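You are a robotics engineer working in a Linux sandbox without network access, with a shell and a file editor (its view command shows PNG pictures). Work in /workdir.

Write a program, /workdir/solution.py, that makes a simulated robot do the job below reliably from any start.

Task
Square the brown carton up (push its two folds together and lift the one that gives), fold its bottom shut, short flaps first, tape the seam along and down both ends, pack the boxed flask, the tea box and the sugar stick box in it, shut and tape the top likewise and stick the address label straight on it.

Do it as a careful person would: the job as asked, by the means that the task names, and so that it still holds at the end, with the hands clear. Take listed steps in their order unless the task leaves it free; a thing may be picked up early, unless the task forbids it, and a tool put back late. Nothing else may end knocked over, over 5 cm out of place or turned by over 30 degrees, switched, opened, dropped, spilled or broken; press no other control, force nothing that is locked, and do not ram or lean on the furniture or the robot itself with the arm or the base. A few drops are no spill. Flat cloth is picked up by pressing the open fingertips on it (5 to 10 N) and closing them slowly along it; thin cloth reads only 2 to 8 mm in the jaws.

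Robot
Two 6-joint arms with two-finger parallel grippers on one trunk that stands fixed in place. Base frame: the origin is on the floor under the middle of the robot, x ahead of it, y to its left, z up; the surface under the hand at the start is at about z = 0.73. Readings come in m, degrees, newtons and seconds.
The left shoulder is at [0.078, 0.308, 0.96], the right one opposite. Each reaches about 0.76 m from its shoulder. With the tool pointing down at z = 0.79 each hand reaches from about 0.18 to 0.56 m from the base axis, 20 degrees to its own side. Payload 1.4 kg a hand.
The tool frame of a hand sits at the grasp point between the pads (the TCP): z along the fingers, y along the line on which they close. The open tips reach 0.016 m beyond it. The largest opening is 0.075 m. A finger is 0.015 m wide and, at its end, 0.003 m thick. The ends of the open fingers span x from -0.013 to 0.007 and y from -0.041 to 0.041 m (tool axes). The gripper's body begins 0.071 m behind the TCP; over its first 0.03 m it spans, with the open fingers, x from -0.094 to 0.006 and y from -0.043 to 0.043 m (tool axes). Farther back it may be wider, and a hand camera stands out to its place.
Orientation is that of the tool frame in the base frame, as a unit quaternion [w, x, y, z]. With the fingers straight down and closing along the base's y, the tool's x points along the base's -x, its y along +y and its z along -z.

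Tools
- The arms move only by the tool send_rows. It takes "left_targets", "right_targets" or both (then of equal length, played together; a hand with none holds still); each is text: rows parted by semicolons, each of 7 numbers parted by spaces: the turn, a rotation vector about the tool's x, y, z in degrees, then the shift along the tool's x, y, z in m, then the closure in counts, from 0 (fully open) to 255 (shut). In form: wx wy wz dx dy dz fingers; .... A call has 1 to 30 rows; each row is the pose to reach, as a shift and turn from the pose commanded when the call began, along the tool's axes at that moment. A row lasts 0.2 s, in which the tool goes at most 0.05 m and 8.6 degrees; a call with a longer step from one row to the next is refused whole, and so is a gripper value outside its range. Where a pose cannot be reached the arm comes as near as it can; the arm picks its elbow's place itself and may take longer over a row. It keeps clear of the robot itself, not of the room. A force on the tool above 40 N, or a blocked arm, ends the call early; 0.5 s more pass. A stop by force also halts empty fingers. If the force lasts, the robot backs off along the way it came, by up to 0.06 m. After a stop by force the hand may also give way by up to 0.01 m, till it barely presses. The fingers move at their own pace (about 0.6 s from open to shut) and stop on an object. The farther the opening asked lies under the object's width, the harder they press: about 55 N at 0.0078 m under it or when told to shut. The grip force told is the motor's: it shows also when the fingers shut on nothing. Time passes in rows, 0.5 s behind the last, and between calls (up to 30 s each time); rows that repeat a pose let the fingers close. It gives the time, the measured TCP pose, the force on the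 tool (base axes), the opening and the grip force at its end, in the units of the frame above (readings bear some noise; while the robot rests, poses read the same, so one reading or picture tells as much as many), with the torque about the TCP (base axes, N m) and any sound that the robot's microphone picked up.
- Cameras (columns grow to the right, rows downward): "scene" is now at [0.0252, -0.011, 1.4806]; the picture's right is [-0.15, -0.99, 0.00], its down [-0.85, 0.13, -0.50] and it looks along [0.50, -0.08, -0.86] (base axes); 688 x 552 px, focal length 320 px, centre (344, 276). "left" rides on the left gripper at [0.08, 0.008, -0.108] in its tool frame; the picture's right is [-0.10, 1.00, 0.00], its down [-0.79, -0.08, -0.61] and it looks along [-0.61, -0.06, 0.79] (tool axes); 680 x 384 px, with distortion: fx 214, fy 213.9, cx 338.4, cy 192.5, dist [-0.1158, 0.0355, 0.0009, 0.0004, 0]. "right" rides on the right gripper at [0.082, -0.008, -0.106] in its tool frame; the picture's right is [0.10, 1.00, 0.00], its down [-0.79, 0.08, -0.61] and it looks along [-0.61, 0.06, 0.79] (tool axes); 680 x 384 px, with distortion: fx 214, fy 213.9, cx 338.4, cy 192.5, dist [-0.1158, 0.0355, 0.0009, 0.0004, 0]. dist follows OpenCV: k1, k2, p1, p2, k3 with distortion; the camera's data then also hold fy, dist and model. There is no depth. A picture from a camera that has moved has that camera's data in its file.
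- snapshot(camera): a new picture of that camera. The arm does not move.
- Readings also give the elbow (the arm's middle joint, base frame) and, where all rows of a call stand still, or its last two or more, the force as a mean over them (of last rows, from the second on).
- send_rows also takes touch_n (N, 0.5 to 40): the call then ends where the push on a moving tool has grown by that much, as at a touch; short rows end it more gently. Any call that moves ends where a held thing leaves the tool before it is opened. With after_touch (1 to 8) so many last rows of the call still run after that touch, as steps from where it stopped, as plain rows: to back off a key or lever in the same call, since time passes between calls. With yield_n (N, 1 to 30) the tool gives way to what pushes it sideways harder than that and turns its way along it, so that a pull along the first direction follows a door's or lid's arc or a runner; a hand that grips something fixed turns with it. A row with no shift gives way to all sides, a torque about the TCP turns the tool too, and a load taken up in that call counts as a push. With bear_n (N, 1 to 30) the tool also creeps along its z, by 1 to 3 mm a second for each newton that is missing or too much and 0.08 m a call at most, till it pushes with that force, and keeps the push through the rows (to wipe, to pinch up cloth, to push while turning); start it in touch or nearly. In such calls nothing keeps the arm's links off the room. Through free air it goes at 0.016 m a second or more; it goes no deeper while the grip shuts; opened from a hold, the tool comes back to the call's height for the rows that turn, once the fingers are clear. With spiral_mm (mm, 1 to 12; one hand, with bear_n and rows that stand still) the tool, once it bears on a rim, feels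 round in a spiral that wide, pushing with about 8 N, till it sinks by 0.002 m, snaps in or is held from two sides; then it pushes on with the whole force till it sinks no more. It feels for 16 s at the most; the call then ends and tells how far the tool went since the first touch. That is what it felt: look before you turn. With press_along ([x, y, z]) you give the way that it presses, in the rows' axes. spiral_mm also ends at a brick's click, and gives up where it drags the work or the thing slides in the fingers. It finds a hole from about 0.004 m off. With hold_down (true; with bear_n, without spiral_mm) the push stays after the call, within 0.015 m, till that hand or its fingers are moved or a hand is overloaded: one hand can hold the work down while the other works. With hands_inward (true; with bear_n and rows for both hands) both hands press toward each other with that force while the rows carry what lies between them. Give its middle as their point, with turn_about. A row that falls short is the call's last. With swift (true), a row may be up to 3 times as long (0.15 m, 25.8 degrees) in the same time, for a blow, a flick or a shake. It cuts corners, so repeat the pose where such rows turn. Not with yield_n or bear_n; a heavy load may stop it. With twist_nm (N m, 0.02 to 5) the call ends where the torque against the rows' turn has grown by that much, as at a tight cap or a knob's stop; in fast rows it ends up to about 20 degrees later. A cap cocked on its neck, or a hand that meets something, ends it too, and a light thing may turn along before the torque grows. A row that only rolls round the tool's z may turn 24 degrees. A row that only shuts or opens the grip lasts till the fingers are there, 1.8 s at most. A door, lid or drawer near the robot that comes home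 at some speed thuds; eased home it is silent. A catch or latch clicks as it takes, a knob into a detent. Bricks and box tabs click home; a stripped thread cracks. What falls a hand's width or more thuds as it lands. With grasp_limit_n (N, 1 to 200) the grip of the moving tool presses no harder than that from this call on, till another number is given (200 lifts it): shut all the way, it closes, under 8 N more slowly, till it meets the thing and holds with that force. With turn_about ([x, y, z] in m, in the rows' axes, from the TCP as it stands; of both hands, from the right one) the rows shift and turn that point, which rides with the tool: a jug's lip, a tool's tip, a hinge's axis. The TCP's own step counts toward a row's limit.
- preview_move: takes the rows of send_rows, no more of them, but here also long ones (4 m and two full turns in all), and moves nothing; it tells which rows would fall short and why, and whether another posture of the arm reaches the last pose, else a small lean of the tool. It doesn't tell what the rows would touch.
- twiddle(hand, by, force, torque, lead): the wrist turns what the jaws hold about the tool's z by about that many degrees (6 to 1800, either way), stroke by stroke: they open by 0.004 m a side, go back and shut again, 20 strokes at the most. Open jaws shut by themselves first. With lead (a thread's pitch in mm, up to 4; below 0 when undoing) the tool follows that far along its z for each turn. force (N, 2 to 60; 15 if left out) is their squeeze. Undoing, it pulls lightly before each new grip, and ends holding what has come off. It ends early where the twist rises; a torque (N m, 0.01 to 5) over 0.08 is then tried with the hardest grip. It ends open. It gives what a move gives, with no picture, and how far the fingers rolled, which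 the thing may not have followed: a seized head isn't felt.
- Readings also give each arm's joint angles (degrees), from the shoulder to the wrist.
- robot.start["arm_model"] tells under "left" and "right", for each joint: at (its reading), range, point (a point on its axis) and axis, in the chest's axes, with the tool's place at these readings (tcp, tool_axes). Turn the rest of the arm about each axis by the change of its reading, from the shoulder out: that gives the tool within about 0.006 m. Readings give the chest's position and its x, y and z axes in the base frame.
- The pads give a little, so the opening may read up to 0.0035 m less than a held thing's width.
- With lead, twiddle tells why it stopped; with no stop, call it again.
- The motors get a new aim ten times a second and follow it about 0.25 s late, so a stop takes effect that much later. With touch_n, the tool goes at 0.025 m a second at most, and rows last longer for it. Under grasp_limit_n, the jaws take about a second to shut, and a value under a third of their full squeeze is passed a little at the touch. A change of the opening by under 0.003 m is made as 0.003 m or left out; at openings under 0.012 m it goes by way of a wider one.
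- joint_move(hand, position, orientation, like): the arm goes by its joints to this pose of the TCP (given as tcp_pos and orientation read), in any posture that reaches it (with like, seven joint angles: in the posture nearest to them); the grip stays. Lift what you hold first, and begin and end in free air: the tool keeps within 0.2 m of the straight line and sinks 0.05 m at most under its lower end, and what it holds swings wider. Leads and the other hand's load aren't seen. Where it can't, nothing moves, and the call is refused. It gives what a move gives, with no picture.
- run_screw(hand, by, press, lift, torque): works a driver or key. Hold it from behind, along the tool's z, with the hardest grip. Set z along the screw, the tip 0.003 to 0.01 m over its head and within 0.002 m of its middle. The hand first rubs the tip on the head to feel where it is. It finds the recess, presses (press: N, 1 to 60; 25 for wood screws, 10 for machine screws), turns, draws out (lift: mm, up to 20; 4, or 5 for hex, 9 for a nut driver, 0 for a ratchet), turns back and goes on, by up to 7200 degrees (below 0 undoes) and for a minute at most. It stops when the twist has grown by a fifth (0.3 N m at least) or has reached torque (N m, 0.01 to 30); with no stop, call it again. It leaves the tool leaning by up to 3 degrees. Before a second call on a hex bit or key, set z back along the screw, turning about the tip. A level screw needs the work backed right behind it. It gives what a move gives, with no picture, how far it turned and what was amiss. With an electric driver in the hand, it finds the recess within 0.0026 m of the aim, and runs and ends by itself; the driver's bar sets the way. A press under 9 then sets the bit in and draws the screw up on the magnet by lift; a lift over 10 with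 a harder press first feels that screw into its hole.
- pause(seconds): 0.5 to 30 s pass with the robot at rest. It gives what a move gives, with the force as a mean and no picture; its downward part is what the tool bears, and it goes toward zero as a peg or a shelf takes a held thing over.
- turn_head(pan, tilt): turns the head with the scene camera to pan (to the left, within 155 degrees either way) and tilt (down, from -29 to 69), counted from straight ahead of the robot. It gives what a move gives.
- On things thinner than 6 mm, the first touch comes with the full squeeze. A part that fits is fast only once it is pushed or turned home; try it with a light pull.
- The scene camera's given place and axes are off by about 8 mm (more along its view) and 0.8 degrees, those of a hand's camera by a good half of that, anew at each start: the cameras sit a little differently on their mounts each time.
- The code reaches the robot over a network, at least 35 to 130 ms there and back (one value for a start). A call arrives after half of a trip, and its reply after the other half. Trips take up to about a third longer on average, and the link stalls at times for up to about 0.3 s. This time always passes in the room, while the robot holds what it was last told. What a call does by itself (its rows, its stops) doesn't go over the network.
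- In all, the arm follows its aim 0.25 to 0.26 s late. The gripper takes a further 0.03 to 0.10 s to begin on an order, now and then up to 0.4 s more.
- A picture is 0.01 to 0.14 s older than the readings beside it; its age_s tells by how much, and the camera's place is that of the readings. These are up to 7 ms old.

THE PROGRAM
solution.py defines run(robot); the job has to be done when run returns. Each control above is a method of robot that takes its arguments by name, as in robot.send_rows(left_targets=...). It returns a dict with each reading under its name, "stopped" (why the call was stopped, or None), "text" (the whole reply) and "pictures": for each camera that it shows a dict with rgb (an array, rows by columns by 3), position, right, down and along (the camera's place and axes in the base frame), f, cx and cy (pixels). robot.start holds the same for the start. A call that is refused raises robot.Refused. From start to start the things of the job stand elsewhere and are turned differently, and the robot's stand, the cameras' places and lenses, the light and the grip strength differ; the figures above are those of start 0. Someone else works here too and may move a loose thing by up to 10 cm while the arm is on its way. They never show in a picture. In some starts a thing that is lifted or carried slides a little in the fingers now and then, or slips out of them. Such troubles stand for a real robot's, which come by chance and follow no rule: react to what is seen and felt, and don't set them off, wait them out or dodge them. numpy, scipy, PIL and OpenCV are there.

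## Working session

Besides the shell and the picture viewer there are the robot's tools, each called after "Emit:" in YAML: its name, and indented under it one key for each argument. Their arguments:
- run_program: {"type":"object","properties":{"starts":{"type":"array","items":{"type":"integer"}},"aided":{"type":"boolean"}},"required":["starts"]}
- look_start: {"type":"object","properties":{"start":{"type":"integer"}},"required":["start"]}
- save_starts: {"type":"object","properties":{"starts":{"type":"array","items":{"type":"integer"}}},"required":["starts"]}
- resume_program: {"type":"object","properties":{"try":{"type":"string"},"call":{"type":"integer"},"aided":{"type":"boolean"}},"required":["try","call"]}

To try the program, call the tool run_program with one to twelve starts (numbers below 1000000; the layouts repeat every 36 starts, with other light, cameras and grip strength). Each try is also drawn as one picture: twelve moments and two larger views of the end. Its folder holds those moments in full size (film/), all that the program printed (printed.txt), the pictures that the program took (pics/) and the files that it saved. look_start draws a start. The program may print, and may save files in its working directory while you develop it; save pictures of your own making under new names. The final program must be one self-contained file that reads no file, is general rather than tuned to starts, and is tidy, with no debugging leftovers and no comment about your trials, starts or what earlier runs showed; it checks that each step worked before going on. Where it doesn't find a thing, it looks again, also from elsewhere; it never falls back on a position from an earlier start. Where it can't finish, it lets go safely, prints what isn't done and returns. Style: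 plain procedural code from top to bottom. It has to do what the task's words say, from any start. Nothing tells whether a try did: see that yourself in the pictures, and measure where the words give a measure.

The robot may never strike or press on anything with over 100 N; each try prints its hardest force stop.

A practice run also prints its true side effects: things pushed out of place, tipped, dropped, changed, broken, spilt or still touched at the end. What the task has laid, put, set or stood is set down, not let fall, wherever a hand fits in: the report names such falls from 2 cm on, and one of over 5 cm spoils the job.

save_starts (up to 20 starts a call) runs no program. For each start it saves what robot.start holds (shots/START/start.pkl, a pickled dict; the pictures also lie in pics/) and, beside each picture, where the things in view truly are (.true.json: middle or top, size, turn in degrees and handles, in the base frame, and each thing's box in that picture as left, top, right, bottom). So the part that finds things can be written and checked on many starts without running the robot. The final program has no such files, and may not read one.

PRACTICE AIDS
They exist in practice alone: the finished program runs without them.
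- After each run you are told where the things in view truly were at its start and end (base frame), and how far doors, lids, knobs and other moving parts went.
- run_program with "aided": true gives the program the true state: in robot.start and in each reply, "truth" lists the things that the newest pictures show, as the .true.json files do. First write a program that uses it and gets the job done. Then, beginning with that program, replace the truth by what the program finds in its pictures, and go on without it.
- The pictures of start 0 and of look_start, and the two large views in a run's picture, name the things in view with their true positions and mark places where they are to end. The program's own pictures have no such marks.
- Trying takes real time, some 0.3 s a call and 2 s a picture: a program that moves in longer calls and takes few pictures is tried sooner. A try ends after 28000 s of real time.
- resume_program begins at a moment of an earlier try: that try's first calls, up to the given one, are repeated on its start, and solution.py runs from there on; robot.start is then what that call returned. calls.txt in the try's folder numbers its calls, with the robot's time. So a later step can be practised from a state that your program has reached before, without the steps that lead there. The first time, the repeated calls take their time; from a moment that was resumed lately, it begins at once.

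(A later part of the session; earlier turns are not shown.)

```bash
cd /workdir && cat src/6_pack.py src/8_plan.py src/9_run.py; ls runs | tail -40
```

```text
# ---------------------------------------------------------------- packing

# The boxes lie side by side along the seam. For each: where it is grasped, its middle along the carton, where across it
# the box comes down, pushes to make room and ends, and the tilt that keeps the hand off the wall.
LANES = {"flask": (0.015, 0.02, (0.035, 0.054, 0.051), 22), "tea": (0.035, 0.003, (-0.015, 0.007, 0.003), 14),
         "sugar": (0.022, 0.05, (-0.056, -0.037, -0.054), -18)}


def packing_grasp(name):
    return box_grasp(name, 55, LANES[name][0])


def packing_yaw(name, things):
    """How well the left hand can take a box for packing, and the box's yaw counted from the end that suits."""
    centre, yaw, _ = things[name]
    others = [thing for other, thing in things.items() if other != name]
    return max((grasp_ease("left", packing_grasp(name), (centre, turned), others), turned) for turned in (wrap(yaw), wrap(yaw + 180)))


def in_carton(grasp, size, place, along, across, rise, tilt, width=0.0, borne=1.0):
    """A box whose middle is over this place in the carton, and its lowest edge `rise` over the floor."""
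    axes = turn(Z, place[1] - 90) @ turn(X, tilt)
    low = size[1] / 2 * sin(abs(tilt)) + size[2] / 2 * cos(tilt)
    middle = on_table(*place[0][:2]) + turn(Z, place[1]) @ [across, -along, 0.0075 + low + rise]
    return holding(grasp, middle - axes[:, 2] * size[2] / 2, axes, width, borne)


def packing_ease(place, things):
    ways = []
    for name, (ahead, along, (_, _, across), tilt) in LANES.items():
        size = BOXES[name][0]
        grasp = (name, np.array([ahead, 0, size[2]]), tool(0, 55))
        ways += [in_carton(grasp, size, place, along, 0, 0.21, 0), in_carton(grasp, size, place, along, across, 0, tilt)]
    return ease("left", ways, things)


def pack(name):
    prepare(name)
    if name in DONE:
        return
    for _ in range(2):
        if packing_ease(THINGS["carton"], obstacles("carton")) < 0 and apart(THINGS["carton"], PLAN["pack"]) > 0.03:
            tow(PLAN["pack"])
    grasp, (_, along, (first, pushed, last), tilt) = packing_grasp(name), LANES[name]
    pick_up("left", grasp, packing_yaw(name, THINGS)[1])
    place, size = find_carton(), ARMS["left"]["source"][2]

    def at(*stage):
        return in_carton(grasp, size, place, along, *stage)

    travel("left", at(0, 0.225, 0))
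    confirm_carton()
    move("left", at(0, 0.2, 0), speed=0.06)
    trim("left")
    try:
        move("left", at(0, 0.13, 0), at(first / 2, 0.09, tilt / 2), speed=0.08)
        for nearer in (0, 0.012, 0.024):
            move("left", at(first - nearer, 0.06, tilt), at(first - nearer, 0.01, tilt), speed=0.06)
            if lag("left")[2] < 0.018:
                break
        move("left", at(pushed - nearer, 0.01, tilt), at(last - nearer, 0.006, tilt), speed=0.05)
        last -= nearer
        move("left", at(last, -0.004, tilt, 0, 0), speed=0.04)
        check(lag("left")[2] < 0.032, "the %s doesn't get down into the carton" % name)
        width = opening("left") + 0.007
        ARMS["left"]["held"] = []
        move("left", *[at(last, 0, tilt, width, 0)] * 3, at(last - 0.04 * sin(tilt), 0.04, tilt, width, 0), speed=0.05)
    finally:
        width = 0.0 if ARMS["left"]["held"] else 0.04
        if width:
            DONE.add(name)
        move("left", at(0, 0.1, 0, width, 0), at(0, 0.22, 0, width, 0), speed=0.12)
    rest("left")


# ---------------------------------------------------------------- where the work is done

def clear(thing, things, overhang):
    """How well a footprint keeps off the things and on the table, on the scale of `ease`."""
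    corners = posed([block(0, thing[2])], *thing[0][:2], thing[1])[0]
    near, left = STATE["edges"]
    return min(corners[:, 0].min() - near + overhang, left - corners[:, 1].max() + overhang, *[gap(thing, other) for other in things]) / 0.02


def choose(stage, x, y, yaw, turns, *ratings, span=0.12, step=0.02):
    """Plans a stage at the place near a nominal one whose worst rating is best. A place chosen before is preferred."""
    steps = np.arange(-span, span + 0.001, step)
    options = [(np.hypot(dx, dy) / 0.4 + abs(more) / 100, (on_table(x + dx, y + dy), yaw + more)) for dx in steps for dy in steps for more in turns]
    if stage in PLAN:
        options.append((np.hypot(*(PLAN[stage][0][:2] - (x, y))) / 0.4 - 0.3, PLAN[stage]))
    score = -np.inf
    for cost, place in sorted(options, key=lambda option: option[0]):
        value = 0.8
        for rating in ratings:
            if value - cost > score:
                value = min(value, rating(place))
        if value - cost > score:
            PLAN[stage], score = place, value - cost
    return PLAN[stage]


def carton_for_packing():
    return carton_at("upright", THINGS["carton"] if STATE["form"] == "upright" else PLAN["pack"])


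def make_plan():
    """Chooses the places, given the things that stay where they are. Returns the footprints that the boxes have to keep off."""
    fixed, zones = obstacles(*BOXES, "flat", "carton", "gun"), []
    centre, yaw, _ = STATE["gun place"]
    back = choose("gun back", *centre[:2], yaw, (0, -9, 9, -17, 17), lambda place: gun_grasp(place, place, fixed)[0] + 0.4, span=0.02)
    choose("gun", 0.42, -0.5, 65, (0, -10, 10, -20), lambda place: clear((*place, (0.2, 0.1, 0.06)), fixed, 0.015),
           lambda place: grasp_ease("right", FOR_TAPING, place, fixed), lambda place: gun_grasp(back, place, fixed)[0] + 0.4)
    near = fixed + [(*PLAN["gun"], (0.307, 0.125, 0.058))]

    def stands(place, overhang=0.07):
        return clear(carton_at("upright", place), fixed, overhang)

    for form in ("upright",) if "bottom taped" in DONE else ("upright", "bottom up"):
        shut = choose("shut " + form, 0.455, -0.15, 5, (0, -7, 7), stands, lambda place: folding_ease(on_rim(form, place), near))
        tape = choose("tape " + form, 0.46, -0.13, 60, (0, -5, 7, 14), stands, lambda place: stands(blend(shut, place, 0.5)),
                      lambda place: taping_ease(on_rim(form, place), fixed),
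                      lambda place: 1 if form == "upright" else tumbling_ease(place, place, HIGH_HOLD, near))
        if form == "bottom up":
            zones += [carton_at(form, blend(shut, tape, part)) for part in (0, 0.5, 1)]
    pack = choose("pack", 0.44, -0.08, 50, (0, -15, 15), lambda place: stands(place, 0.09), lambda place: packing_ease(place, fixed),
                  lambda place: pinching_ease(on_rim("upright", place), near),
                  lambda place: standing_ease("on end", place, (place[0], place[1] - 90), near, 3)[0])
    tipped = (pack[0], pack[1] - 90)
    zones.append(carton_for_packing())
    if STATE["form"] not in ("on end", "upright"):
        centre, yaw = (THINGS["carton"] if "bottom taped" in DONE else PLAN["tape bottom up"])[:2]
        PLAN.pop("lift", None)
        start = choose("lift", *centre[:2], yaw, (0, -7, -14), stands, lambda place: 0.3 + tumbling_ease(place, place, LOW_HOLD, near), span=0.1)
        on_end = choose("on end", 0.43, -0.11, 0, (0, -10, -20), lambda place: clear(carton_at("on end", place), fixed, 0.07),
                        lambda place: 0.4 + min(clear(part, fixed, 0.15) for part in swept(start, place) + trail("on end", place, tipped)),
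                        lambda place: tumbling_ease(start, place, TIPPING[1:] + ((90, 0.05, 0.03),), near),
                        lambda place: min(standing_ease("on end", (place[0] + off * X, place[1]), tipped, near)[0] for off in (-0.035, 0.02)))
        zones += [carton_at("bottom up", start), carton_at("on end", on_end), *swept(start, on_end), *trail("on end", on_end, tipped)]
    if "flat" in THINGS:
        flat, around = THINGS["flat"], obstacles(*BOXES, "flat")

        def turnable(spot, yaw):
            return turning_ease(((spot, flat[1]), (spot, yaw)), around) + 0.3

        centre, yaw = choose("square", *flat[0][:2], flat[1], [0] + [yaw - flat[1] for yaw in range(-15, 21, 5)], *squaring_ratings(around),
                             lambda place: 1 if abs(place[1] - flat[1]) < 5 else max(turnable(*place), 0.5), span=0.16)
        spot = choose("turn", *centre[:2], yaw, (0,), lambda place: clear((*place, flat[2]), around, 0.16),
                      lambda place: min(turnable(*place), turnable(place[0] + 0.02 * (X - Y), yaw)))[0]
        zones += [flat, squaring_zone((centre, yaw)), (centre + (SPAN / 2 + 0.07) * heading(yaw + 90), yaw, (0.2, 0.14, 0.1))]
        if abs(yaw - flat[1]) > 5 and turning_ease((flat, (centre, yaw)), around) < 0:
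            zones += [(spot, turned, flat[2]) for turned in (flat[1], yaw)]
    if "top taped" in DONE:
        centre, yaw, _ = THINGS["carton"]
        choose("label", *centre[:2], yaw, (0,), stands, lambda place: labelling_ease(place, fixed), span=0.16)
    return zones


def parked(name, things, zones):
    """How well a box keeps out of the way and lies ready for packing."""
    others = [thing for other, thing in things.items() if other not in (name, "flat", "carton")]
    room_left = min(clear(things[name], zones + others, 0.025), 1)
    return room_left if room_left < 0 else min(room_left, packing_yaw(name, {**dict(enumerate(others)), name: things[name], "carton": carton_for_packing()})[0])


def shifting_grasp(name, goal, things):
    """The best hand, grasp and pair of yaws to take a box from where it lies to a goal."""
    others = [thing for other, thing in things.items() if other != name]
    options = []
    for hand in HANDS:
        for pitch, ahead in ((70, 0), (85, 0), (55, 0), (45, -0.03), (40, -0.04)):
            grasp = box_grasp(name, pitch, ahead)
            ends = [max((grasp_ease(hand, grasp, (place[0], yaw), others), yaw) for yaw in (wrap(place[1]), wrap(place[1] + 180)))
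                    for place in (things[name], goal)]
            options.append((min(ends[0][0], ends[1][0]), hand, grasp, ends[0][1], ends[1][1]))
            if options[-1][0] > 0.6:
                return options[-1]
    return max(options, key=lambda option: option[0])


def draw_nearer(name):
    """Draws a box that can't be grasped where it lies to a better spot, with shut fingertips pressed on its top."""
    (centre, yaw, size), things = THINGS[name], obstacles(name)
    outward = {hand: np.degrees(np.arctan2(*(centre - root(hand))[1::-1])) for hand in HANDS}

    def pressing(hand, pitch, shift, rise=0.0, push=(0, 0, 0)):
        R, tip = tool(outward[hand], pitch), centre + shift + (size[2] + 0.003 + rise) * Z
        return way(tip - R @ TIP, R, 0.0, push, tip)

    def rating(option):
        hand, pitch, shift = option
        there = {**THINGS, name: (centre + shift, yaw, size)}
        return min(ease(hand, [pressing(hand, pitch, part * shift, rise) for part in (0, 1) for rise in (0, 0.05)], things),
                   *[clear((centre + part * shift, yaw, size), things, 0.02) + 0.3 for part in (0.5, 1)],
                   max(packing_yaw(name, there)[0], shifting_grasp(name, there[name], there)[0] - 0.3))

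    hand, pitch, shift = max([(hand, pitch, -distance * heading(outward[hand] + aside)) for hand in HANDS for pitch in (70, 55, 40)
                              for distance in (0.06, 0.035, 0.09, 0.13) for aside in (0, -35, 35, -70, 70)], key=rating)
    rest(*[other for other in HANDS if other != hand])
    travel(hand, pressing(hand, pitch, 0, 0.05))
    move(hand, pressing(hand, pitch, 0, 0.015), speed=0.06)
    trim(hand)
    move(hand, pressing(hand, pitch, 0), pressing(hand, pitch, 0, 0, -5 * Z), speed=0.04)
    move(hand, *[pressing(hand, pitch, part * shift, 0, 2 * shift / np.linalg.norm(shift) - 5 * Z) for part in (0, 0.5, 1)], speed=0.05)
    THINGS[name], STATE["awkward"] = (centre + shift, yaw, size), None
    move(hand, pressing(hand, pitch, shift), pressing(hand, pitch, shift, 0.05), speed=0.08)
    rest(hand)
    survey(name)


def parking_moves(zones):
    """A few moves after which all boxes that lie on the table are well parked."""
    names = [name for name in BOXES if name in THINGS]
    near, left = STATE["edges"]
    chance, best, score = np.random.default_rng(0), [], min([parked(name, THINGS, zones) for name in names] + [1])
    for _ in range(60):
        if score > 0.25 - 0.15 * len(best):
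            break
        things, moves, worst = dict(THINGS), [], 1
        for name in chance.permutation(names):
            if parked(name, things, zones) < 0.3 or chance.random() < 0.2:
                spots = [(on_table(*chance.uniform((near + 0.04, 0.05), (0.6, min(left - 0.03, 0.42)))), chance.uniform(-100, 20), things[name][2]) for _ in range(80)]
                goal = max(spots, key=lambda spot: parked(name, {**things, name: spot}, zones) - apart(spot, things[name]))
                rating, *shift = shifting_grasp(name, goal, things)
                things[name], worst = goal, min(worst, rating + 0.3)
                moves.append((goal, *shift))
        value = min(worst, *[parked(name, things, zones) for name in names]) - 0.15 * len(moves)
        if value > score:
            best, score = moves, value
    return best


def prepare(*needed):
    """Looks at the table, plans the places and moves boxes that are in the way."""
    if "carton" in THINGS:
        find_carton()
    survey(*needed, *[name for name in BOXES if name not in DONE])
    for name in BOXES:
        if name in THINGS and STATE["form"] == "upright" and gap((THINGS[name][0], 0, (0, 0)), THINGS["carton"]) < 0:
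            del THINGS[name]
            DONE.add(name)
        elif name in THINGS and THINGS[name][2][2] > THINGS[name][2][0]:
            lay_flat(name)
        elif name in THINGS and (STATE["awkward"] == name or shifting_grasp(name, THINGS[name], {name: THINGS[name]})[0] < 0):
            draw_nearer(name)
    zones, boxes = make_plan(), [name for name in BOXES if name in THINGS]
    for _ in range(3):
        moves = parking_moves(zones)
        if not moves:
            return
        for goal, hand, grasp, yaw, goal_yaw in moves:
            rest(*[other for other in HANDS if other != hand])
            pick_up(hand, grasp, yaw)
            put_down(hand, (goal[0], goal_yaw))
        rest(*HANDS)
        survey(*[name for name in needed if name not in BOXES], *boxes)
        if min(parked(name, THINGS, zones) for name in boxes) > -0.3:
            return


# ---------------------------------------------------------------- the job

STEPS = [("find the things", get_bearings, lambda: "bearings" in DONE),
         ("square the carton", square_carton, lambda: STATE["form"] != "flat" and (STATE["form"] != "lying" or STATE["shear"] > -22)),
         ("stand it bottom up", stand_bottom_up, lambda: STATE["form"] not in ("flat", "lying")),
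         ("shut and tape the bottom", lambda: shut_and_tape("bottom"), lambda: "bottom taped" in DONE),
         ("lay it on its end", lay_on_end, lambda: STATE["form"] in ("on end", "upright")),
         ("stand it upright", stand_upright, lambda: STATE["form"] == "upright"),
         ("pack the flask", lambda: pack("flask"), lambda: "flask" in DONE),
         ("pack the tea", lambda: pack("tea"), lambda: "tea" in DONE),
         ("pack the sugar", lambda: pack("sugar"), lambda: "sugar" in DONE),
         ("shut and tape the top", lambda: shut_and_tape("top"), lambda: "top taped" in DONE),
         ("put the gun back", return_gun, lambda: "gun back" in DONE),
         ("stick the label on", stick_label, lambda: "label" in DONE)]
ATTEMPTS = 9


def begin(robot):
    for record in (STATE, THINGS, PLAN, DONE):
        record.clear()
    STATE.update({"robot": robot, "last": robot.start, "table colour": {}, "mount": {camera: np.zeros(6) for camera in ("scene", *HANDS)},
                  "form": "flat", "folds": OPEN, "bent": np.zeros(4), "sealed": False, "strips": 0, "awkward": None})
    THINGS.update(unseen=(on_table(0.6, -0.2), 0, (0.8, 1.4, 0.08)), leaflet=(on_table(0.7, -0.2), 0, (0.2, 0.8, 0.27)))
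    for hand in HANDS:
        ARMS[hand] = {"offset": np.zeros(6), "shift": np.zeros(3), "trim": np.zeros(6), "held": [], "aim": read_pose(hand), "adrift": False}
        ARMS[hand].update(way=way(*read_pose(hand), WIDE), home=joints(hand))


def stand_back():
    """Frees both hands and takes them aside."""
    for action in (let_go, rest, let_go, rest):
        for hand in HANDS:
            try:
                if not at_rest(hand):
                    action(hand)
            except (Trouble, STATE["robot"].Refused) as trouble:
                print("Drawing the %s hand back: %s." % (hand, trouble))


def run(robot):
    begin(robot)
    attempts, upset = {name: 0 for name, _, _ in STEPS}, False
    while True:
        to_do = [(name, step) for name, step, done in STEPS if not done()]
        if not to_do:
            print("The carton is packed, taped and labelled.")
            return
        name, step = to_do[0]
        if step is return_gun and attempts[name] == ATTEMPTS:
            name, step = to_do[-1]
        if attempts[name] == ATTEMPTS:
            print("Not done: %s." % ", ".join(name for name, _ in to_do))
            return
        try:
            if upset and "bearings" in DONE:
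                recognise_carton()
            else:
                step()
                attempts[name] += 1
            upset = False
        except (Trouble, robot.Refused) as trouble:
            print("Trying to %s: %s." % (name, trouble))
            attempts[name] += 1
            upset = True
            stand_back()
135_start150
135_start157
135_start49
135_start85
136_start163
136_start164
136_start165
136_start166
136_start167
136_start168
136_start169
136_start170
136_start171
136_start172
136_start173
136_start174
137_start175
137_start176
137_start177
137_start178
137_start179
137_start180
137_start181
137_start182
137_start183
137_start184
137_start185
137_start186
138_start187
138_start188
138_start189
138_start190
138_start191
138_start192
138_start193
138_start194
138_start195
138_start196
138_start197
138_start198
```

```bash
cd /workdir && cat src/3_things.py
```

```text
# ---------------------------------------------------------------- moving loose things

# A grasp is a thing's name with the TCP's place and the tool's axes in the thing's own frame.
WEIGHT = {"flask": 2.5, "tea": 0.7, "sugar": 1.0, "gun": 3.8}
GUN_BALLS = np.array([[0.033, 0.0075, 0.029, 0.06], [0.1, -0.035, 0.029, 0.036], [0.135, -0.045, 0.029, 0.03],
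                      [-0.09, -0.018, 0.029, 0.02], [-0.135, -0.018, 0.029, 0.02]])
HANDLE = np.array([-0.052, -0.018, 0.026])
FOR_TAPING = ("gun", HANDLE, tool(180, 105))


def box_grasp(name, pitch, ahead):
    return name, np.array([ahead, 0, THINGS[name][2][2] - 0.004]), tool(0, pitch)


def holding(grasp, origin, axes, width=0.0, borne=1.0, push=(0, 0, 0), at=(0, 0, 0)):
    """The way that puts a grasped thing's frame at `origin`, bears part of its weight and pushes at its point `at`."""
    name, spot, grip = grasp
    weight, balance = borne * WEIGHT[name] * Z, np.array([0.02 * (name == "gun"), 0, 0.025])
    twist = np.cross(axes @ (balance - spot), weight) + np.cross(axes @ (at - spot), push)
    return way(origin + axes @ spot, axes @ grip, width, weight + push, twist=twist)


def over(grasp, place, rise, width=0.0, borne=0.0):
    return holding(grasp, place[0] + rise * Z, turn(Z, place[1]), width, borne)


def cover(grasp, size=None):
    """Balls, in the tool's axes, that cover a grasped thing."""
    name, spot, grip = grasp
    balls = GUN_BALLS
    if name in BOXES:
        length, width, height = size
        balls = np.array([[x, 0, height / 2, 0.65 * width] for x in np.linspace(-0.5, 0.5, 4) * (length - width)])
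    return [np.c_[(balls[:, :3] - spot) @ grip, balls[:, 3]]]


def grasp_ease(hand, grasp, place, things):
    return ease(hand, [over(grasp, place, rise, WIDE) for rise in (0, 0.075)], things)


def hovering(hand, place):
    """The way in which a held thing hangs over a place; higher if something tall stands close by."""
    ways = [over(ARMS[hand]["grasp"], place, rise, borne=1) for rise in (0.075, 0.11)]
    return max(ways, key=lambda option: ease(hand, [option], obstacles(), ARMS[hand]["held"]))


def pick_up(hand, grasp, yaw):
    """Takes a thing, whose yaw is counted as `yaw`, and lifts it a little."""
    name = grasp[0]
    place = THINGS[name] = (THINGS[name][0], yaw, THINGS[name][2])
    hover = max(0.06, place[2][2] - grasp[1][2] + 0.025)
    travel(hand, over(grasp, place, hover, WIDE))
    view = look(hand)
    if find(name, view) and apart(place, THINGS[name]) < (0.022 if name == "gun" else 0.015):
        place = blend(place, (THINGS[name][0], yaw + wrap(THINGS[name][1] - yaw, 180)), 0 if name == "gun" else 0.6)
    else:
        rest(hand)
        survey(name, close_view=view)
        check(apart(place, THINGS[name]) < 0.012 and THINGS[name][2] == place[2], "the %s was moved" % name)
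        travel(hand, over(grasp, place, hover, WIDE))
    move(hand, over(grasp, place, 0.04, WIDE), speed=0.06)
    trim(hand)
    move(hand, over(grasp, place, 0, WIDE), speed=0.06)
    if lag(hand)[2] > 0.006:
        trim(hand)
        move(hand, over(grasp, place, 0, WIDE), speed=0.06)
    STATE["awkward"] = name if lag(hand)[2] > 0.01 else None
    check(not STATE["awkward"], "the fingers don't get down beside the " + name)
    move(hand, over(grasp, place, 0), grasp_limit_n=200 if name == "gun" else 14)
    check(opening(hand) > 0.015, "the %s isn't in the jaws" % name)
    length, width, height = THINGS.pop(name)[2]
    if name in BOXES and abs(opening(hand) + 0.001 - height) < abs(opening(hand) + 0.001 - width):
        width, height = height, width
    ARMS[hand].update(held=cover(grasp, (length, width, height)), grasp=grasp, source=(*place[:2], (length, width, height)))
    move(hand, over(grasp, place, 0.01, borne=1), hovering(hand, place), speed=0.08)
    glance()


def vacant(place, size):
    return all(gap((*place[:2], size), THINGS[name]) > 0.003 for name in BOXES if name in THINGS)


def put_down(hand, place):
    grasp = ARMS[hand]["grasp"]
    travel(hand, hovering(hand, place))
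    glance()
    check(vacant(place, ARMS[hand]["source"][2]), "something lies where the %s is to go" % grasp[0])
    trim(hand)
    move(hand, over(grasp, place, 0.015, borne=1), speed=0.08)
    if lag(hand)[2] > 0.012:
        move(hand, hovering(hand, place), speed=0.08)
        raise Trouble("the %s doesn't get down to the table" % grasp[0])
    move(hand, over(grasp, place, 0, borne=1), over(grasp, place, -0.004), speed=0.05)
    width = min(opening(hand) + 0.025, WIDE)
    ARMS[hand]["held"] = []
    THINGS[grasp[0]] = (*place[:2], ARMS[hand]["source"][2])
    move(hand, over(grasp, place, 0, width))
    move(hand, over(grasp, place, 0.07, width), speed=0.1)


def put_back(hand):
    """Sets down what a hand holds where it came from, or on the nearest free spot."""
    (centre, yaw, size), grasp, things = ARMS[hand]["source"], ARMS[hand]["grasp"], obstacles()
    spots = [(centre + distance * heading(angle), yaw + more) for distance in np.arange(0, 0.2, 0.03) for more in (0, -30, 30) for angle in range(0, 360, 45)]
    put_down(hand, max(spots, key=lambda spot: min(0.2, clear((*spot, np.minimum(size, (0.2, 0.1, 0.1))), things, 0.015) + 0.2, grasp_ease(hand, grasp, spot, things))))


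def lay_flat(name):
    """Takes a box that stands on its end from the side, and lays it down."""
    centre, yaw, (*sides, length) = THINGS[name]
    things, high = obstacles(name), max(length / 2, 0.08)

    def grasp(quarters, pitch):
        return name, np.array([0.006 - sides[quarters % 2] / 2, 0, high]), tool(0, pitch)

    def rating(option):
        hand, quarters, pitch = option
        return grasp_ease(hand, grasp(quarters, pitch), (centre, yaw + 90 * quarters), things) - pitch / 50 + 3 * SIDE[hand] * centre[1]

    hand, quarters, pitch = max(product(HANDS, range(4), (12, 20, 28)), key=rating)
    THINGS[name] = centre, yaw + 90 * quarters, (sides[quarters % 2], sides[1 - quarters % 2], length)
    pick_up(hand, grasp(quarters, pitch), THINGS[name][1])
    size = length, *sorted(sides, key=lambda side: abs(opening(hand) + 0.001 - side))
    lying = name, np.array([high - length / 2, 0, size[2] / 2 - grasp(quarters, pitch)[1][0]]), tool(0, pitch + 90)
    ARMS[hand].update(held=cover(lying, size), grasp=lying, source=(centre, yaw + 90 * quarters, size))
    put_back(hand)
    rest(hand)
    survey(name)


def let_go(hand):
    """Sets down what a hand holds, or opens it, and draws it back."""
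    untrim(hand)
    if ARMS[hand]["held"] and opening(hand) > 0.015:
        put_back(hand)
    else:
        (p, R), width = pose(hand), min(opening(hand) + 0.015, WIDE)
        ARMS[hand]["held"] = []
        move(hand, *[way(p, R, width)] * 3, way(p - 0.06 * R[:, 2] + 0.02 * Z, R, width), speed=0.08)


def gun_grasp(start, goal, things):
    """How well the gun can be carried from one place to another, and the best grasp for that."""
    best = -np.inf, None
    for axes in [tool(0, pitch) for pitch in (65, 55, 72, 45, 38)] + [tool(180, pitch) for pitch in (105, 90, 75)]:
        rating = min(grasp_ease("right", ("gun", HANDLE, axes), place, things) for place in (start, goal))
        if rating > best[0]:
            best = rating, ("gun", HANDLE, axes)
    return best


def leading(hold, part, turned, tip, width=0.0):
    """The right hand on the gun, which is part of the way to its working place, turned, and tipped over about its length.
    The hold is a spot on the gun, the end to which the hand points, and the hand's pitch, swing and lean."""
    (centre, yaw, _), (roll, droop), (spot, end, pitch, swing, lean) = THINGS["gun"], STATE["attitude"], hold
    grip = gun_frame((0, 0, 0), roll, droop)[1].T @ turn(Z, swing) @ turn(X, lean) @ tool(end, pitch)
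    x = *(centre + part * (PLAN["gun"][0] + 0.04 * X - centre))[:2], yaw + turned
    middle, axes = gun_frame(x, roll + tip, np.interp(abs(tip), (0, 55, 84), (droop, 0, 19)))
    p, R = middle + axes @ spot, axes @ grip
    lowest = (p + R @ TIP)[2] - abs(R[2, 1]) * (width / 2 + 0.003)
    return way(p + max(TABLE + 0.003 - lowest, 0) * Z, R, width)


def best_stroke():
    """The hold on the gun's handle or roller, and the stroke, that gain most. The hand may be askew, to reach further."""
    (centre, yaw, _), (roll, droop), things = THINGS["gun"], STATE["attitude"], obstacles("gun")
    middle, axes = gun_frame((0, 0, 0), roll, droop)
    parts = [middle - TABLE * Z + part @ axes.T for part in (ROLL, NOSE)]
    bulk = [(centre + turn(Z, yaw) @ (part.mean(0) * (1, 1, 0)), yaw, np.r_[np.ptp(part, axis=0)[:2], part[:, 2].max()] - 0.015) for part in parts]
    wanted = wrap(PLAN["gun"][1] - yaw)
    strokes = [(part, turned, 0) for part in (1, 0.6, 0.3) for turned in (part * wanted, part * (wanted - 360 * np.sign(wanted)), 0)
               if abs(turned) < 225 and abs(wrap(wanted - turned)) < abs(wanted) + 1]
    strokes += [(1, turned, {90: -55, 180: 84, 270: 55}[roll]) for turned in range(-175, 176, 25) if roll]
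    spots = [(x, -0.018, 0) for x in (-0.075, -0.1, -0.13)] + [(0.1415, -0.0505, 0)]
    best = -np.inf, None, None
    for hold in product(spots, (0, 180), (42, 55, 70, 90, 105, 118), (0, -25, 25), (0, -25, 25, -48, 48)):
        roller = hold[0][0] > 0
        askew = abs(hold[3]) + abs(hold[4]) + 30 * roller
        reach = min(ease("right", [leading(hold, 0, 0, 0, WIDE)], things + bulk[:2 - roller]), 0.5)
        for part, turned, tip in strokes:
            gain = 0.15 * part + (0.6 - abs(turned) / 500 if tip else 0.15 * bool(turned)) - askew / 100 - abs(hold[0][0])
            if reach + gain > best[0] and not (askew and tip or roller and turned):
                p, R = leading(hold, part, turned, tip)[:2]
                ways = [leading(hold, k * part, k * turned, 0) for k in (1, 0.5, 0.25, 0.75)]
                rating = min(reach, ease("right", ways + [way(p, R, 0.05), way(p - 0.07 * R[:, 2] + 0.02 * Z, R, 0.05)], things))
                best = max(best, (rating + gain, hold, (part, turned, tip)))
    check(best[0] > -2, "the gun lies out of reach")
    return best[1:]


def lead_gun():
    """Draws the gun over the table toward its working place, and there tips it on to its next side unless it lies flat."""
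    hold, (part, turned, tip) = best_stroke()
    (p, R), steps = leading(hold, 0, 0, 0, WIDE)[:2], np.linspace(0.125, 1, 8)
    travel("right", way(p - 0.05 * R[:, 2] + 0.03 * Z, R, WIDE))
    move("right", way(p - 0.04 * R[:, 2], R), speed=0.08)
    trim("right")
    move("right", way(p, R), speed=0.06)
    move("right", leading(hold, 0, 0, 0, 0.055), leading(hold, 0, 0, 0), speed=0.03, grasp_limit_n=15 if any(hold[3:]) or hold[0][0] > 0 else 200)
    move("right", *[leading(hold, k * part, k * turned, 0) for k in steps], *[leading(hold, part, turned, k * tip) for k in steps], speed=0.06, spin=25)
    width = min(opening("right") + 0.03, WIDE)
    p, R = leading(hold, part, turned, tip, width)[:2]
    THINGS["gun"] = blend(THINGS["gun"], PLAN["gun"], part)[0], THINGS["gun"][1] + turned, THINGS["gun"][2]
    move("right", *[way(p, R, width)] * 4, way(p - 0.08 * R[:, 2], R, width), speed=0.06)
    rest("right")


def shift_gun(goal):
    """Carries the gun to a place. If it lies too far out or not on its side plate, that is put right first."""
    for _ in range(8):
        rating, grasp = gun_grasp(THINGS["gun"], goal, obstacles("gun"))
        at_hand = apart(THINGS["gun"], PLAN["gun"]) < 0.07 and abs(wrap(THINGS["gun"][1] - PLAN["gun"][1])) < 90
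        if STATE["attitude"] == ON_PLATE and (rating > 0.15 or at_hand):
            pick_up("right", grasp, THINGS["gun"][1])
            put_down("right", goal)
            rest("right")
            survey("gun")
            return
        lead_gun()
        survey("gun")
    raise Trouble("the gun can't be laid flat within reach")


def towing(box, hold, up, width=0.0):
    """A hand from above on a standing flap. The hold is the flap's number, the place along it, and the hand's swing and pitch."""
    flap, along, swing, pitch = hold
    outward = box[1] + 90 * (flap + 1)
    R, tip = tool(outward + swing, pitch), box[0] + turn(Z, outward) @ [(0.1218, 0.0868)[flap % 2], along, up]
    return way(tip - R @ TIP, R, width)


def tow(place):
    """Draws the open carton by one of its flaps to a place, or as far toward it as one hold reaches."""
    start, things, goal = find_carton(), obstacles("carton"), on_rim(STATE["form"], place)

    def rating(option):
        hand, part, *hold = option
        return part + 0.2 * (hold[0] % 2) + min(0.6, ease(hand, [towing(box, hold, up, 0.05) for box in (start, blend(start, goal, part)) for up in (0.055, 0.12)], things))

    hand, part, *hold = max(product(HANDS, (1, 0.6), range(4), (0, -0.045, 0.045), (-90, 90), (75, 62, 90, 110, 125)), key=rating)
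    goal = blend(start, goal, part)
    travel(hand, towing(start, hold, 0.125, 0.06))
    confirm_carton()
    move(hand, towing(start, hold, 0.058, 0.06), speed=0.08)
    move(hand, towing(start, hold, 0.058), grasp_limit_n=40)
    check(opening(hand) > 0.0012, "a flap isn't in the jaws")
    move(hand, *[towing(blend(start, goal, part), hold, 0.06) for part in np.linspace(0.1, 1, 10)], speed=0.06, spin=20)
    note_carton(STATE["form"], goal)
    move(hand, *[towing(goal, hold, up, 0.04) for up in (0.06, 0.06, 0.06, 0.125)], speed=0.08)
    rest(hand)
    return find_carton()


def dragging(place, spot, rise=0.0, push=(0, 0, 0)):
    """Open fingertips on a spot of the carton's top: a point in the carton's frame, and the hand's swing."""
    *point, swing = spot
    R, tip = tool(place[1] + swing, 80), on_table(*place[0][:2]) + turn(Z, place[1]) @ point + rise * Z
    return way(tip - R @ TIP, R, WIDE, push, tip)


def drag(start, goal, spots, press):
    """Slides the carton over the table with fingertips pressed on each hand's spot. Only two hands can turn it."""
    def through(*stages, speed):
        follow({hand: [dragging(blend(start, goal, part), spot, rise, press * (0.45 * pull * pulls[hand] - down * Z))
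                       for part, rise, down, pull in stages] for hand, spot in spots.items()}, speed=speed, spin=20)

    goal, pulls = blend(start, goal, 1 + min(0.4, 0.02 / len(spots) / apart(start, goal))), {}
    for hand, spot in spots.items():
        shift = dragging(goal, spot)[0] - dragging(start, spot)[0]
        pulls[hand] = shift / max(np.linalg.norm(shift), 0.02)
        travel(hand, dragging(start, spot, 0.05))
    confirm_carton()
    through((0, 0.015, 0, 0), speed=0.08)
    trim(*spots)
    through((0, 0, 0, 0), (0, 0, 1, 0), speed=0.05)
    through(*[(part, 0, 1, 1) for part in (0, 0.25, 0.5, 0.75, 1)], speed=0.06)
    through((1, 0, 1, 0), (1, 0, 0, 0), (1, 0.06, 0, 0), speed=0.08)


def slide_to(goal):
    """Slides the shut carton to a place, unless it is near enough, and returns how it then stands."""
    box = find_carton(SHUT)
    for _ in range(3):
        if apart(box, (goal[0], box[1])) > 0.02:
            ends, spots = (box, (goal[0], box[1])), [(-0.6 * off, off, RIM[STATE["form"]] + 0.004, 0) for off in (0, 0.03, 0.06, 0.09)]
            spot = max(spots, key=lambda option: min(ease("right", [dragging(end, option, 0.06) for end in ends], obstacles("carton")), 0.3))
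            drag(*ends, {"right": spot}, 8)
            note_carton(STATE["form"], (goal[0], box[1]), SHUT)
            rest("right")
            box = find_carton(SHUT)
    return box
```

```bash
cd /workdir && cat runs/138_start189/printed.txt; ls runs/138_start189; ls runs/138_start189/pics | wc -l; grep -n "blocked" runs/138_start189/calls.txt | cut -c1-300; echo; cat runs/138_start187/printed.txt; cat dev/mk.py; cat dev/overlay.py | head -150
```

```text
Trying to shut and tape the top: stopped in row 15 (left hand): the arm was blocked (arm near the other arm); the commanded pose is now the measured one.
Trying to shut and tape the top: stopped in row 15 (left hand): the arm was blocked (arm near the other arm); the commanded pose is now the measured one.
Trying to shut and tape the top: stopped in row 15 (left hand): the arm was blocked (arm near the other arm); the commanded pose is now the measured one.
Trying to shut and tape the top: stopped in row 15 (left hand): the arm was blocked (arm near the other arm); the commanded pose is now the measured one.
Trying to shut and tape the top: stopped in row 15 (left hand): the arm was blocked (arm near the other arm); the commanded pose is now the measured one.
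Trying to shut and tape the top: stopped in row 15 (left hand): the arm was blocked (arm near the other arm); the commanded pose is now the measured one.
Trying to shut and tape the top: stopped in row 15 (left hand): the arm was blocked (arm near the other arm); the commanded pose is now the measured one.
Trying to shut and tape the top: stopped in row 15 (left hand): the arm was blocked (arm near the other arm); the commanded pose is now the measured one.
The carton is packed, taped and labelled.
calls.txt
film
film.png
pics
printed.txt
solution.py
412

Trying to shut and tape the bottom: the gun doesn't get down to the table.
Drawing the right hand back: the gun doesn't get down to the table.
Drawing the right hand back: the right hand isn't free.
Drawing the right hand back: the gun doesn't get down to the table.
Drawing the right hand back: the right hand isn't free.
Trying to shut and tape the bottom: the right hand isn't free.
Drawing the right hand back: the gun doesn't get down to the table.
Drawing the right hand back: the right hand isn't free.
The carton is packed, taped and labelled.
#!/usr/bin/env python3
"""mk.py [until=N] [snap=f1,f2] [resume=RUN:CALL] [ex=file] [clean] -> solution.py"""
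import sys, glob, base64, zlib, py_compile
a = dict(x.split("=", 1) if "=" in x else (x, 1) for x in sys.argv[1:])
s = "".join(open(f).read() for f in sorted(glob.glob("/workdir/src/[0-9]_*.py")))
if "clean" not in a:
    res = None
    s = s.replace("            PLAN[stage], score = place, value - cost\n", "            PLAN[stage], score = place, value - cost\n            STATE.setdefault('scores', {})[stage] = value\n")
    if "resume" in a:
        run, call = a["resume"].split(":")
        res = (int(call), base64.b64encode(zlib.compress(open(f"/workdir/runs/{run}/dbg/ck_{call}.pkl", "rb").read())).decode())
    s += "\nTRIES, UNTIL, SNAP, KEEP, RESUME = %d, %d, %r, True, %r\n" % (int(a.get("tries", 6)), int(a.get("until", 99)), a.get("snap", "").split(","), res)
    s += open("/workdir/dev/overlay.py").read()
    if "ex" in a: s += open("/workdir/dev/" + a["ex"]).read()
open("/workdir/solution.py", "w").write(s); py_compile.compile("/workdir/solution.py", doraise=True)


# ================================================================ debug overlay
import sys, os, pickle, time, traceback, base64, zlib
DBG = {"calls": 0, "truth": {}, "told": {}, "ang": "", "n": 0}
LOGF = open("log.txt", "w")
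os.makedirs("dbg", exist_ok=True)
NAMES = {"boxed flask": "flask", "tea box": "tea", "sugar stick box": "sugar", "red tape gun": "gun", "label feeder": "feeder", "address label": "label",
         "brown carton": "C", "brown carton inside": "in"}


def log(*words):
    LOGF.write(("%d %.0fs " % (DBG["calls"], STATE["last"]["time_s"] if "last" in STATE else 0)) + " ".join(str(w) for w in words).replace(", ", ",") + "\n")
    LOGF.flush()


def mm(v):
    return (np.asarray(v) * 1000).round().astype(int).tolist()


class Spy:
    def __init__(s, robot):
        s.robot, s.start, s.Refused = robot, robot.start, robot.Refused
        s.note(robot.start)

    def note(s, r):
        for t in r.get("truth", []) or []:
            DBG["truth"][NAMES.get(t["name"], t["name"].replace("brown carton ", ""))] = dict(t, call=DBG["calls"])

    def __getattr__(s, name):
        def call(**k):
            DBG["calls"] += 1
            r = getattr(s.robot, name)(**k)
            s.note(r)
            for key in r:
                if "out of reach" in key:
                    log("SHORT", where(), key[:5], r[key][:110])
            if r.get("heard"):
                DBG["heard"] = DBG.get("heard", "") + " " + str(r["heard"])
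            if name == "snapshot":
                DBG["pic"] = r["pictures"][k["camera"]]
                if KEEP:
                    cv2.imwrite("dbg/%03d_%s_%s.jpg" % (DBG["calls"], k["camera"], DBG.get("tag") or where().split(":")[0]), np.asarray(DBG["pic"]["rgb"])[:, :, ::-1], [1, 92])
            return r
        return call


def where():
    f = sys._getframe(1)
    while f.f_code.co_name in ("move", "both", "travel", "rest", "roll", "follow", "call", "look", "logged", "snap", "survey", "find_carton", "find", "check", "accept_carton", "glance", "__getattr__") and f.f_back:
        f = f.f_back
    return "%s:%d" % (f.f_code.co_name, f.f_lineno)


def changes():
    s, T = "", DBG["truth"]
    for n, t in T.items():
        if "now" in t or t["call"] != DBG["calls"] or (n == "C" and "in" in T and T["in"]["call"] == DBG["calls"] and STATE["form"] in RIM):
            continue
        v = np.r_[np.array(t.get("centre", t.get("top"))) * 1000, t.get("yaw", 0), t.get("tilt", 0)]
        if n == "in" and STATE["form"] not in RIM:
            continue
        if n in DBG["told"] and np.abs(v - DBG["told"][n]).max() > 3.5:
            s += " %s=%s" % (n, v.round().astype(int).tolist())
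        if n not in DBG["told"] or np.abs(v - DBG["told"][n]).max() > 3.5:
            DBG["told"][n] = v
    for n, t in sorted(T.items()):
        if "now" in t and n not in ("back wall", "right wall") and t["call"] == DBG["calls"]:
            k = ("k" if "back" in n else n[0]) + n.split()[1][0]
            if abs(t["now"] - DBG["told"].get(k, 0)) > 2.5:
                DBG["told"][k] = t["now"]
                s += " %s=%d" % (k, t["now"])
    return s


def snap(camera="scene", tag=None):
    DBG["tag"] = tag
    STATE["robot"].snapshot(camera=camera)
    DBG["tag"] = None


_follow = follow


def follow(paths, **k):
    at, trouble = where(), None
    if sys._getframe(2).f_code.co_name == "travel":
        at += "T"
    try:
        _follow(paths, **k)
    except Trouble as e:
        trouble = e
    s = at
    for h in HANDS:
        if h in paths or ARMS[h]["way"][3].any():
            dev = np.linalg.norm(rotvec(read_pose(h)[1] @ ARMS[h]["aim"][1].T))
            s += " |%s%s e%s r%.0f%s F%s o%.1f" % (h[0].upper(), mm(pose(h)[0]) if h in paths else "", mm(lag(h)), skew(h), " D%.1f" % dev if dev > 17 else "", np.round(STATE["last"][h + "_wrist_force"]).astype(int).tolist(), 1000 * opening(h))
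    if "right" in paths and sys._getframe(2).f_code.co_name == "roll":
        s += " ro%s" % mm(roller_on(sys._getframe(2).f_locals["box"]))
    log(s, "|" + changes(), DBG.pop("heard", ""), "STOP %s" % trouble if trouble else "")
    if trouble or at.split(":")[0] in SNAP:
        snap("scene", at.replace(":", "_"))
    if trouble:
        raise trouble


_look = look


def look(camera="scene"):
    state = pickle.dumps(({k: dict(v, pictures=None) if k == "last" else v for k, v in STATE.items() if k != "robot"}, ARMS, THINGS, PLAN, DONE))
    view = _look(camera)
    picture = dict(DBG["pic"], rgb=cv2.imencode(".png", np.asarray(DBG["pic"]["rgb"]))[1])
    pickle.dump((camera, picture, state, {n: t for n, t in DBG["truth"].items() if t["call"] == DBG["calls"]}), open("dbg/look_%03d.pkl" % DBG["calls"], "wb"))
    return view


_find = find


def find(name, view, tipped=False):
    seen = _find(name, view, tipped)
    t, s = DBG["truth"].get(name), ""
    if tipped and not seen:
        return seen
    if seen:
        s = "%s %.0f" % (mm(THINGS[name][0][:2]), THINGS[name][1]) + " TIPPED" * tipped
        if name == "gun" and (STATE["attitude"][0] or t and t["tilt"] > 8):
            s += " %s/%s" % (STATE["attitude"], t and (t["tilt"], t["centre"][2]))
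    if seen and t and t["call"] == DBG["calls"]:
        s += " err %s %.0f" % (mm(THINGS[name][0][:2] - t["centre"][:2]), wrap(THINGS[name][1] - t["yaw"] - 90 * (name in ("feeder", "leaflet")), 180))
    old = DBG.get("f" + name)
    DBG["f" + name] = THINGS.get(name) if seen else None
    if not seen or old is None or apart(old, THINGS[name]) > 0.008 or sys._getframe(1).f_code.co_name == "pick_up":
        DBG["finds"] = DBG.get("finds", "") + " [%s %.2f %s]" % (name, seen, s)
    if sys._getframe(1).f_code.co_name not in ("survey", "<listcomp>", "find_either_way") and DBG.get("finds"):
        log("  find", DBG.pop("finds", ""))
    return seen


_survey = survey


def survey(*needed, **k):
    try:
        return _survey(*needed, **k)
    finally:
        log("  survey", DBG.pop("finds", ""), changes())
```

```bash
cd /workdir && sed -n 150,300p dev/overlay.py; head -5 runs/138_start189/calls.txt | cut -c1-250; wc -l runs/138_start189/calls.txt; cat dev/lg.py
```

```text
_accept_carton, _match_carton, _bare_length, _find_label = accept_carton, match_carton, bare_length, find_label


def match_carton(view, form, folds, wide):
    found = _match_carton(view, form, folds, wide)
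    if wide:
        DBG["wide"] = DBG.get("wide", "") + " %s:%.2f" % (form, found[0])
    return found


def accept_carton(match, form, x):
    try:
        return _accept_carton(match, form, x)
    finally:
        t, s = DBG["truth"].get("in"), ""
        if t and t["call"] == DBG["calls"] and form in RIM:
            s = "err %s %.0f" % (mm(x[:2] - t["top"][:2]), wrap(x[2] - t["yaw"] - 90, 180))
        log("  carton", where(), form, "%.2f" % match, mm(x[:2]), "%.0f" % x[2], "sh%.0f" % x[3], s, DBG.pop("wide", ""), changes())


def bare_length(*a):
    length = _bare_length(*a)
    log("  BARE", mm(length))
    return length


def find_label(*a):
    label, match = _find_label(*a)
    t = DBG["truth"].get("label")
    log("  LABEL %.2f" % match, mm(label[0][:2]), "%.0f" % label[1], "true %s %.0f" % (mm(t["centre"]), t["yaw"]) if t else "")
    return label, match


_note_slip = note_slip


def note_slip():
    try:
        _note_slip()
    finally:
        (p, R), t, s = pose("right"), DBG["truth"].get("gun"), ""
        for _, spot, grip in (FOR_TAPING, ARMS["right"]["grasp"]):
            s += " err%s tilt %.1f" % (mm(p + R @ grip.T @ (0.029 * Z - spot) - (t["centre"] if t else 0)), np.degrees(np.arccos((R @ grip.T)[2, 2])))
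        log("  SLIP", mm(spot - HANDLE), "%.1f" % rotvec(grip @ FOR_TAPING[2].T)[1], s, "true", t and t["tilt"])


_make_plan = make_plan


def make_plan(*a):
    STATE["scores"], t = {}, time.time()
    zones = _make_plan(*a)
    log("  plan", *["%s=%s%d(%.1f)" % (n, mm(p[0][:2]), p[1], STATE["scores"][n]) for n, p in PLAN.items() if n in STATE["scores"] and DBG.get("p" + n) is not p and not DBG.update({"p" + n: p})], "%.1fs" % (time.time() - t))
    return zones


_calibrate_arm = calibrate_arm


def calibrate_arm(hand, *a):
    try:
        _calibrate_arm(hand, *a)
    finally:
        log("  calib", hand, ARMS[hand]["offset"].round(1).tolist(), mm(ARMS[hand]["shift"]), mm(STATE["mount"][hand]))


_check = check


def check(worked, complaint):
    if not worked:
        log("TROUBLE", where(), complaint)
        snap("scene", "trouble")
    _check(worked, complaint)


class Done(Exception):
    pass


def checkpoint(name, extra=None):
    state = {k: v for k, v in STATE.items() if k not in ("robot", "last")}
    pickle.dump((state, ARMS, THINGS, PLAN, DONE), open("dbg/ck_%d.pkl" % DBG["calls"], "wb"))
    log("=====", name, "real %.0fs" % (time.time() - T0))


def logged(number, name, step):
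    def logged():
        if number > UNTIL:
            raise Done()
        checkpoint("%d %s" % (number, name), number)
        step()
    return logged


ATTEMPTS = TRIES
STEPS = [(name, logged(number, name, step), done) for number, (name, step, done) in enumerate(STEPS)]
_run, _begin, T0 = run, begin, time.time()


def begin(robot):
    _begin(robot)
    if RESUME:
        state, arms, things, plan, done = pickle.loads(zlib.decompress(base64.b64decode(RESUME[1])))
        DBG["calls"] = RESUME[0]
        THINGS.clear()
        STATE.update(state), [ARMS[h].update(arms[h]) for h in HANDS], THINGS.update(things), PLAN.update(plan)
        DONE.update(done)


def run(robot):
    try:
        if "experiment" in globals():
            robot = Spy(robot)
            begin(robot)
            experiment(robot)
        else:
            _run(Spy(robot))
    except Done:
        pass
    except Exception:
        log("Traceback", [(f.name, f.lineno) for f in traceback.extract_tb(sys.exc_info()[2])], repr(sys.exc_info()[1]))
        print(traceback.format_exc()[-100:])
    log("END real %.0fs" % (time.time() - T0))
1 2.0 s send_rows
2 6.0 s send_rows
3 7.3 s turn_head
4 7.4 s snapshot
5 7.7 s snapshot
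866 runs/138_start189/calls.txt
#!/usr/bin/env python3
"""lg.py RUN [from [to]] [all] : short view of a log"""
import sys,glob,re
a=sys.argv[1:]; full="all" in a; a=[x for x in a if x!="all"]
for d in sorted(glob.glob("/workdir/runs/%s"%(a[0]+"*"*("_" not in a[0])))):
    lo,hi=(int(a[1]) if len(a)>1 else 0),(int(a[2]) if len(a)>2 else 9999); print("##",d.split("/")[-1])
    for l in open(d+"/log.txt"):
        m=re.match(r"(\d+) \d+s (.*)",l)
        if not m: print(l.rstrip()[:200]); continue
        n,t=int(m[1]),m[2].rstrip(" |")
        if not lo<=n<=hi or t.strip()=="survey": continue
        if len(a)<2 and not re.search(r"TROUBLE|STOP|SHORT|BARE|SLIP|LABEL|=====|END|Traceback",t): continue
        if not full:
            if re.match(r"(take_looks|let_go|pick_up|put_down|get_bearings)",t) and "STOP" not in t and not re.search(r"\| (?!(tea|sugar|flask|gun)=\S+$)\S",t): continue
            if re.match(r"\S+\dT ",t) and not re.search(r"\| +\S",t): continue
            t=re.sub(r"([LR])\[[^]]*\]",r"\1",t); t=re.sub(r" F\[[^]]*\]","",t)
        print(n,re.sub(" +"," ",t)[:260])
```

View /workdir/runs/138_start189/film.png

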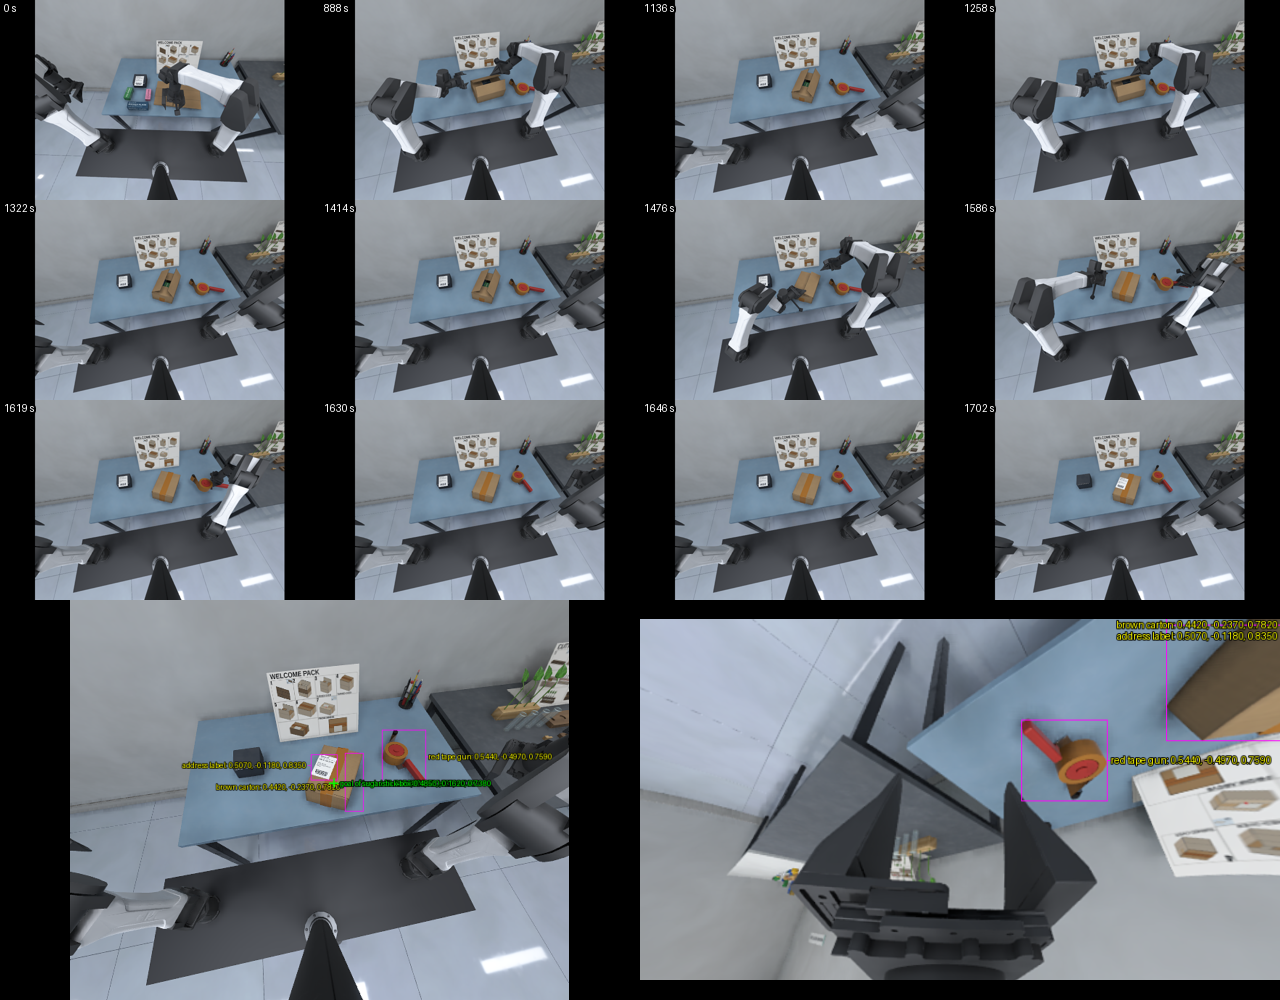

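```bash
cd /workdir && cp -r src src_ctx24 && python3 dev/mk.py tries=4 until=9
```

```text
(no output)
```

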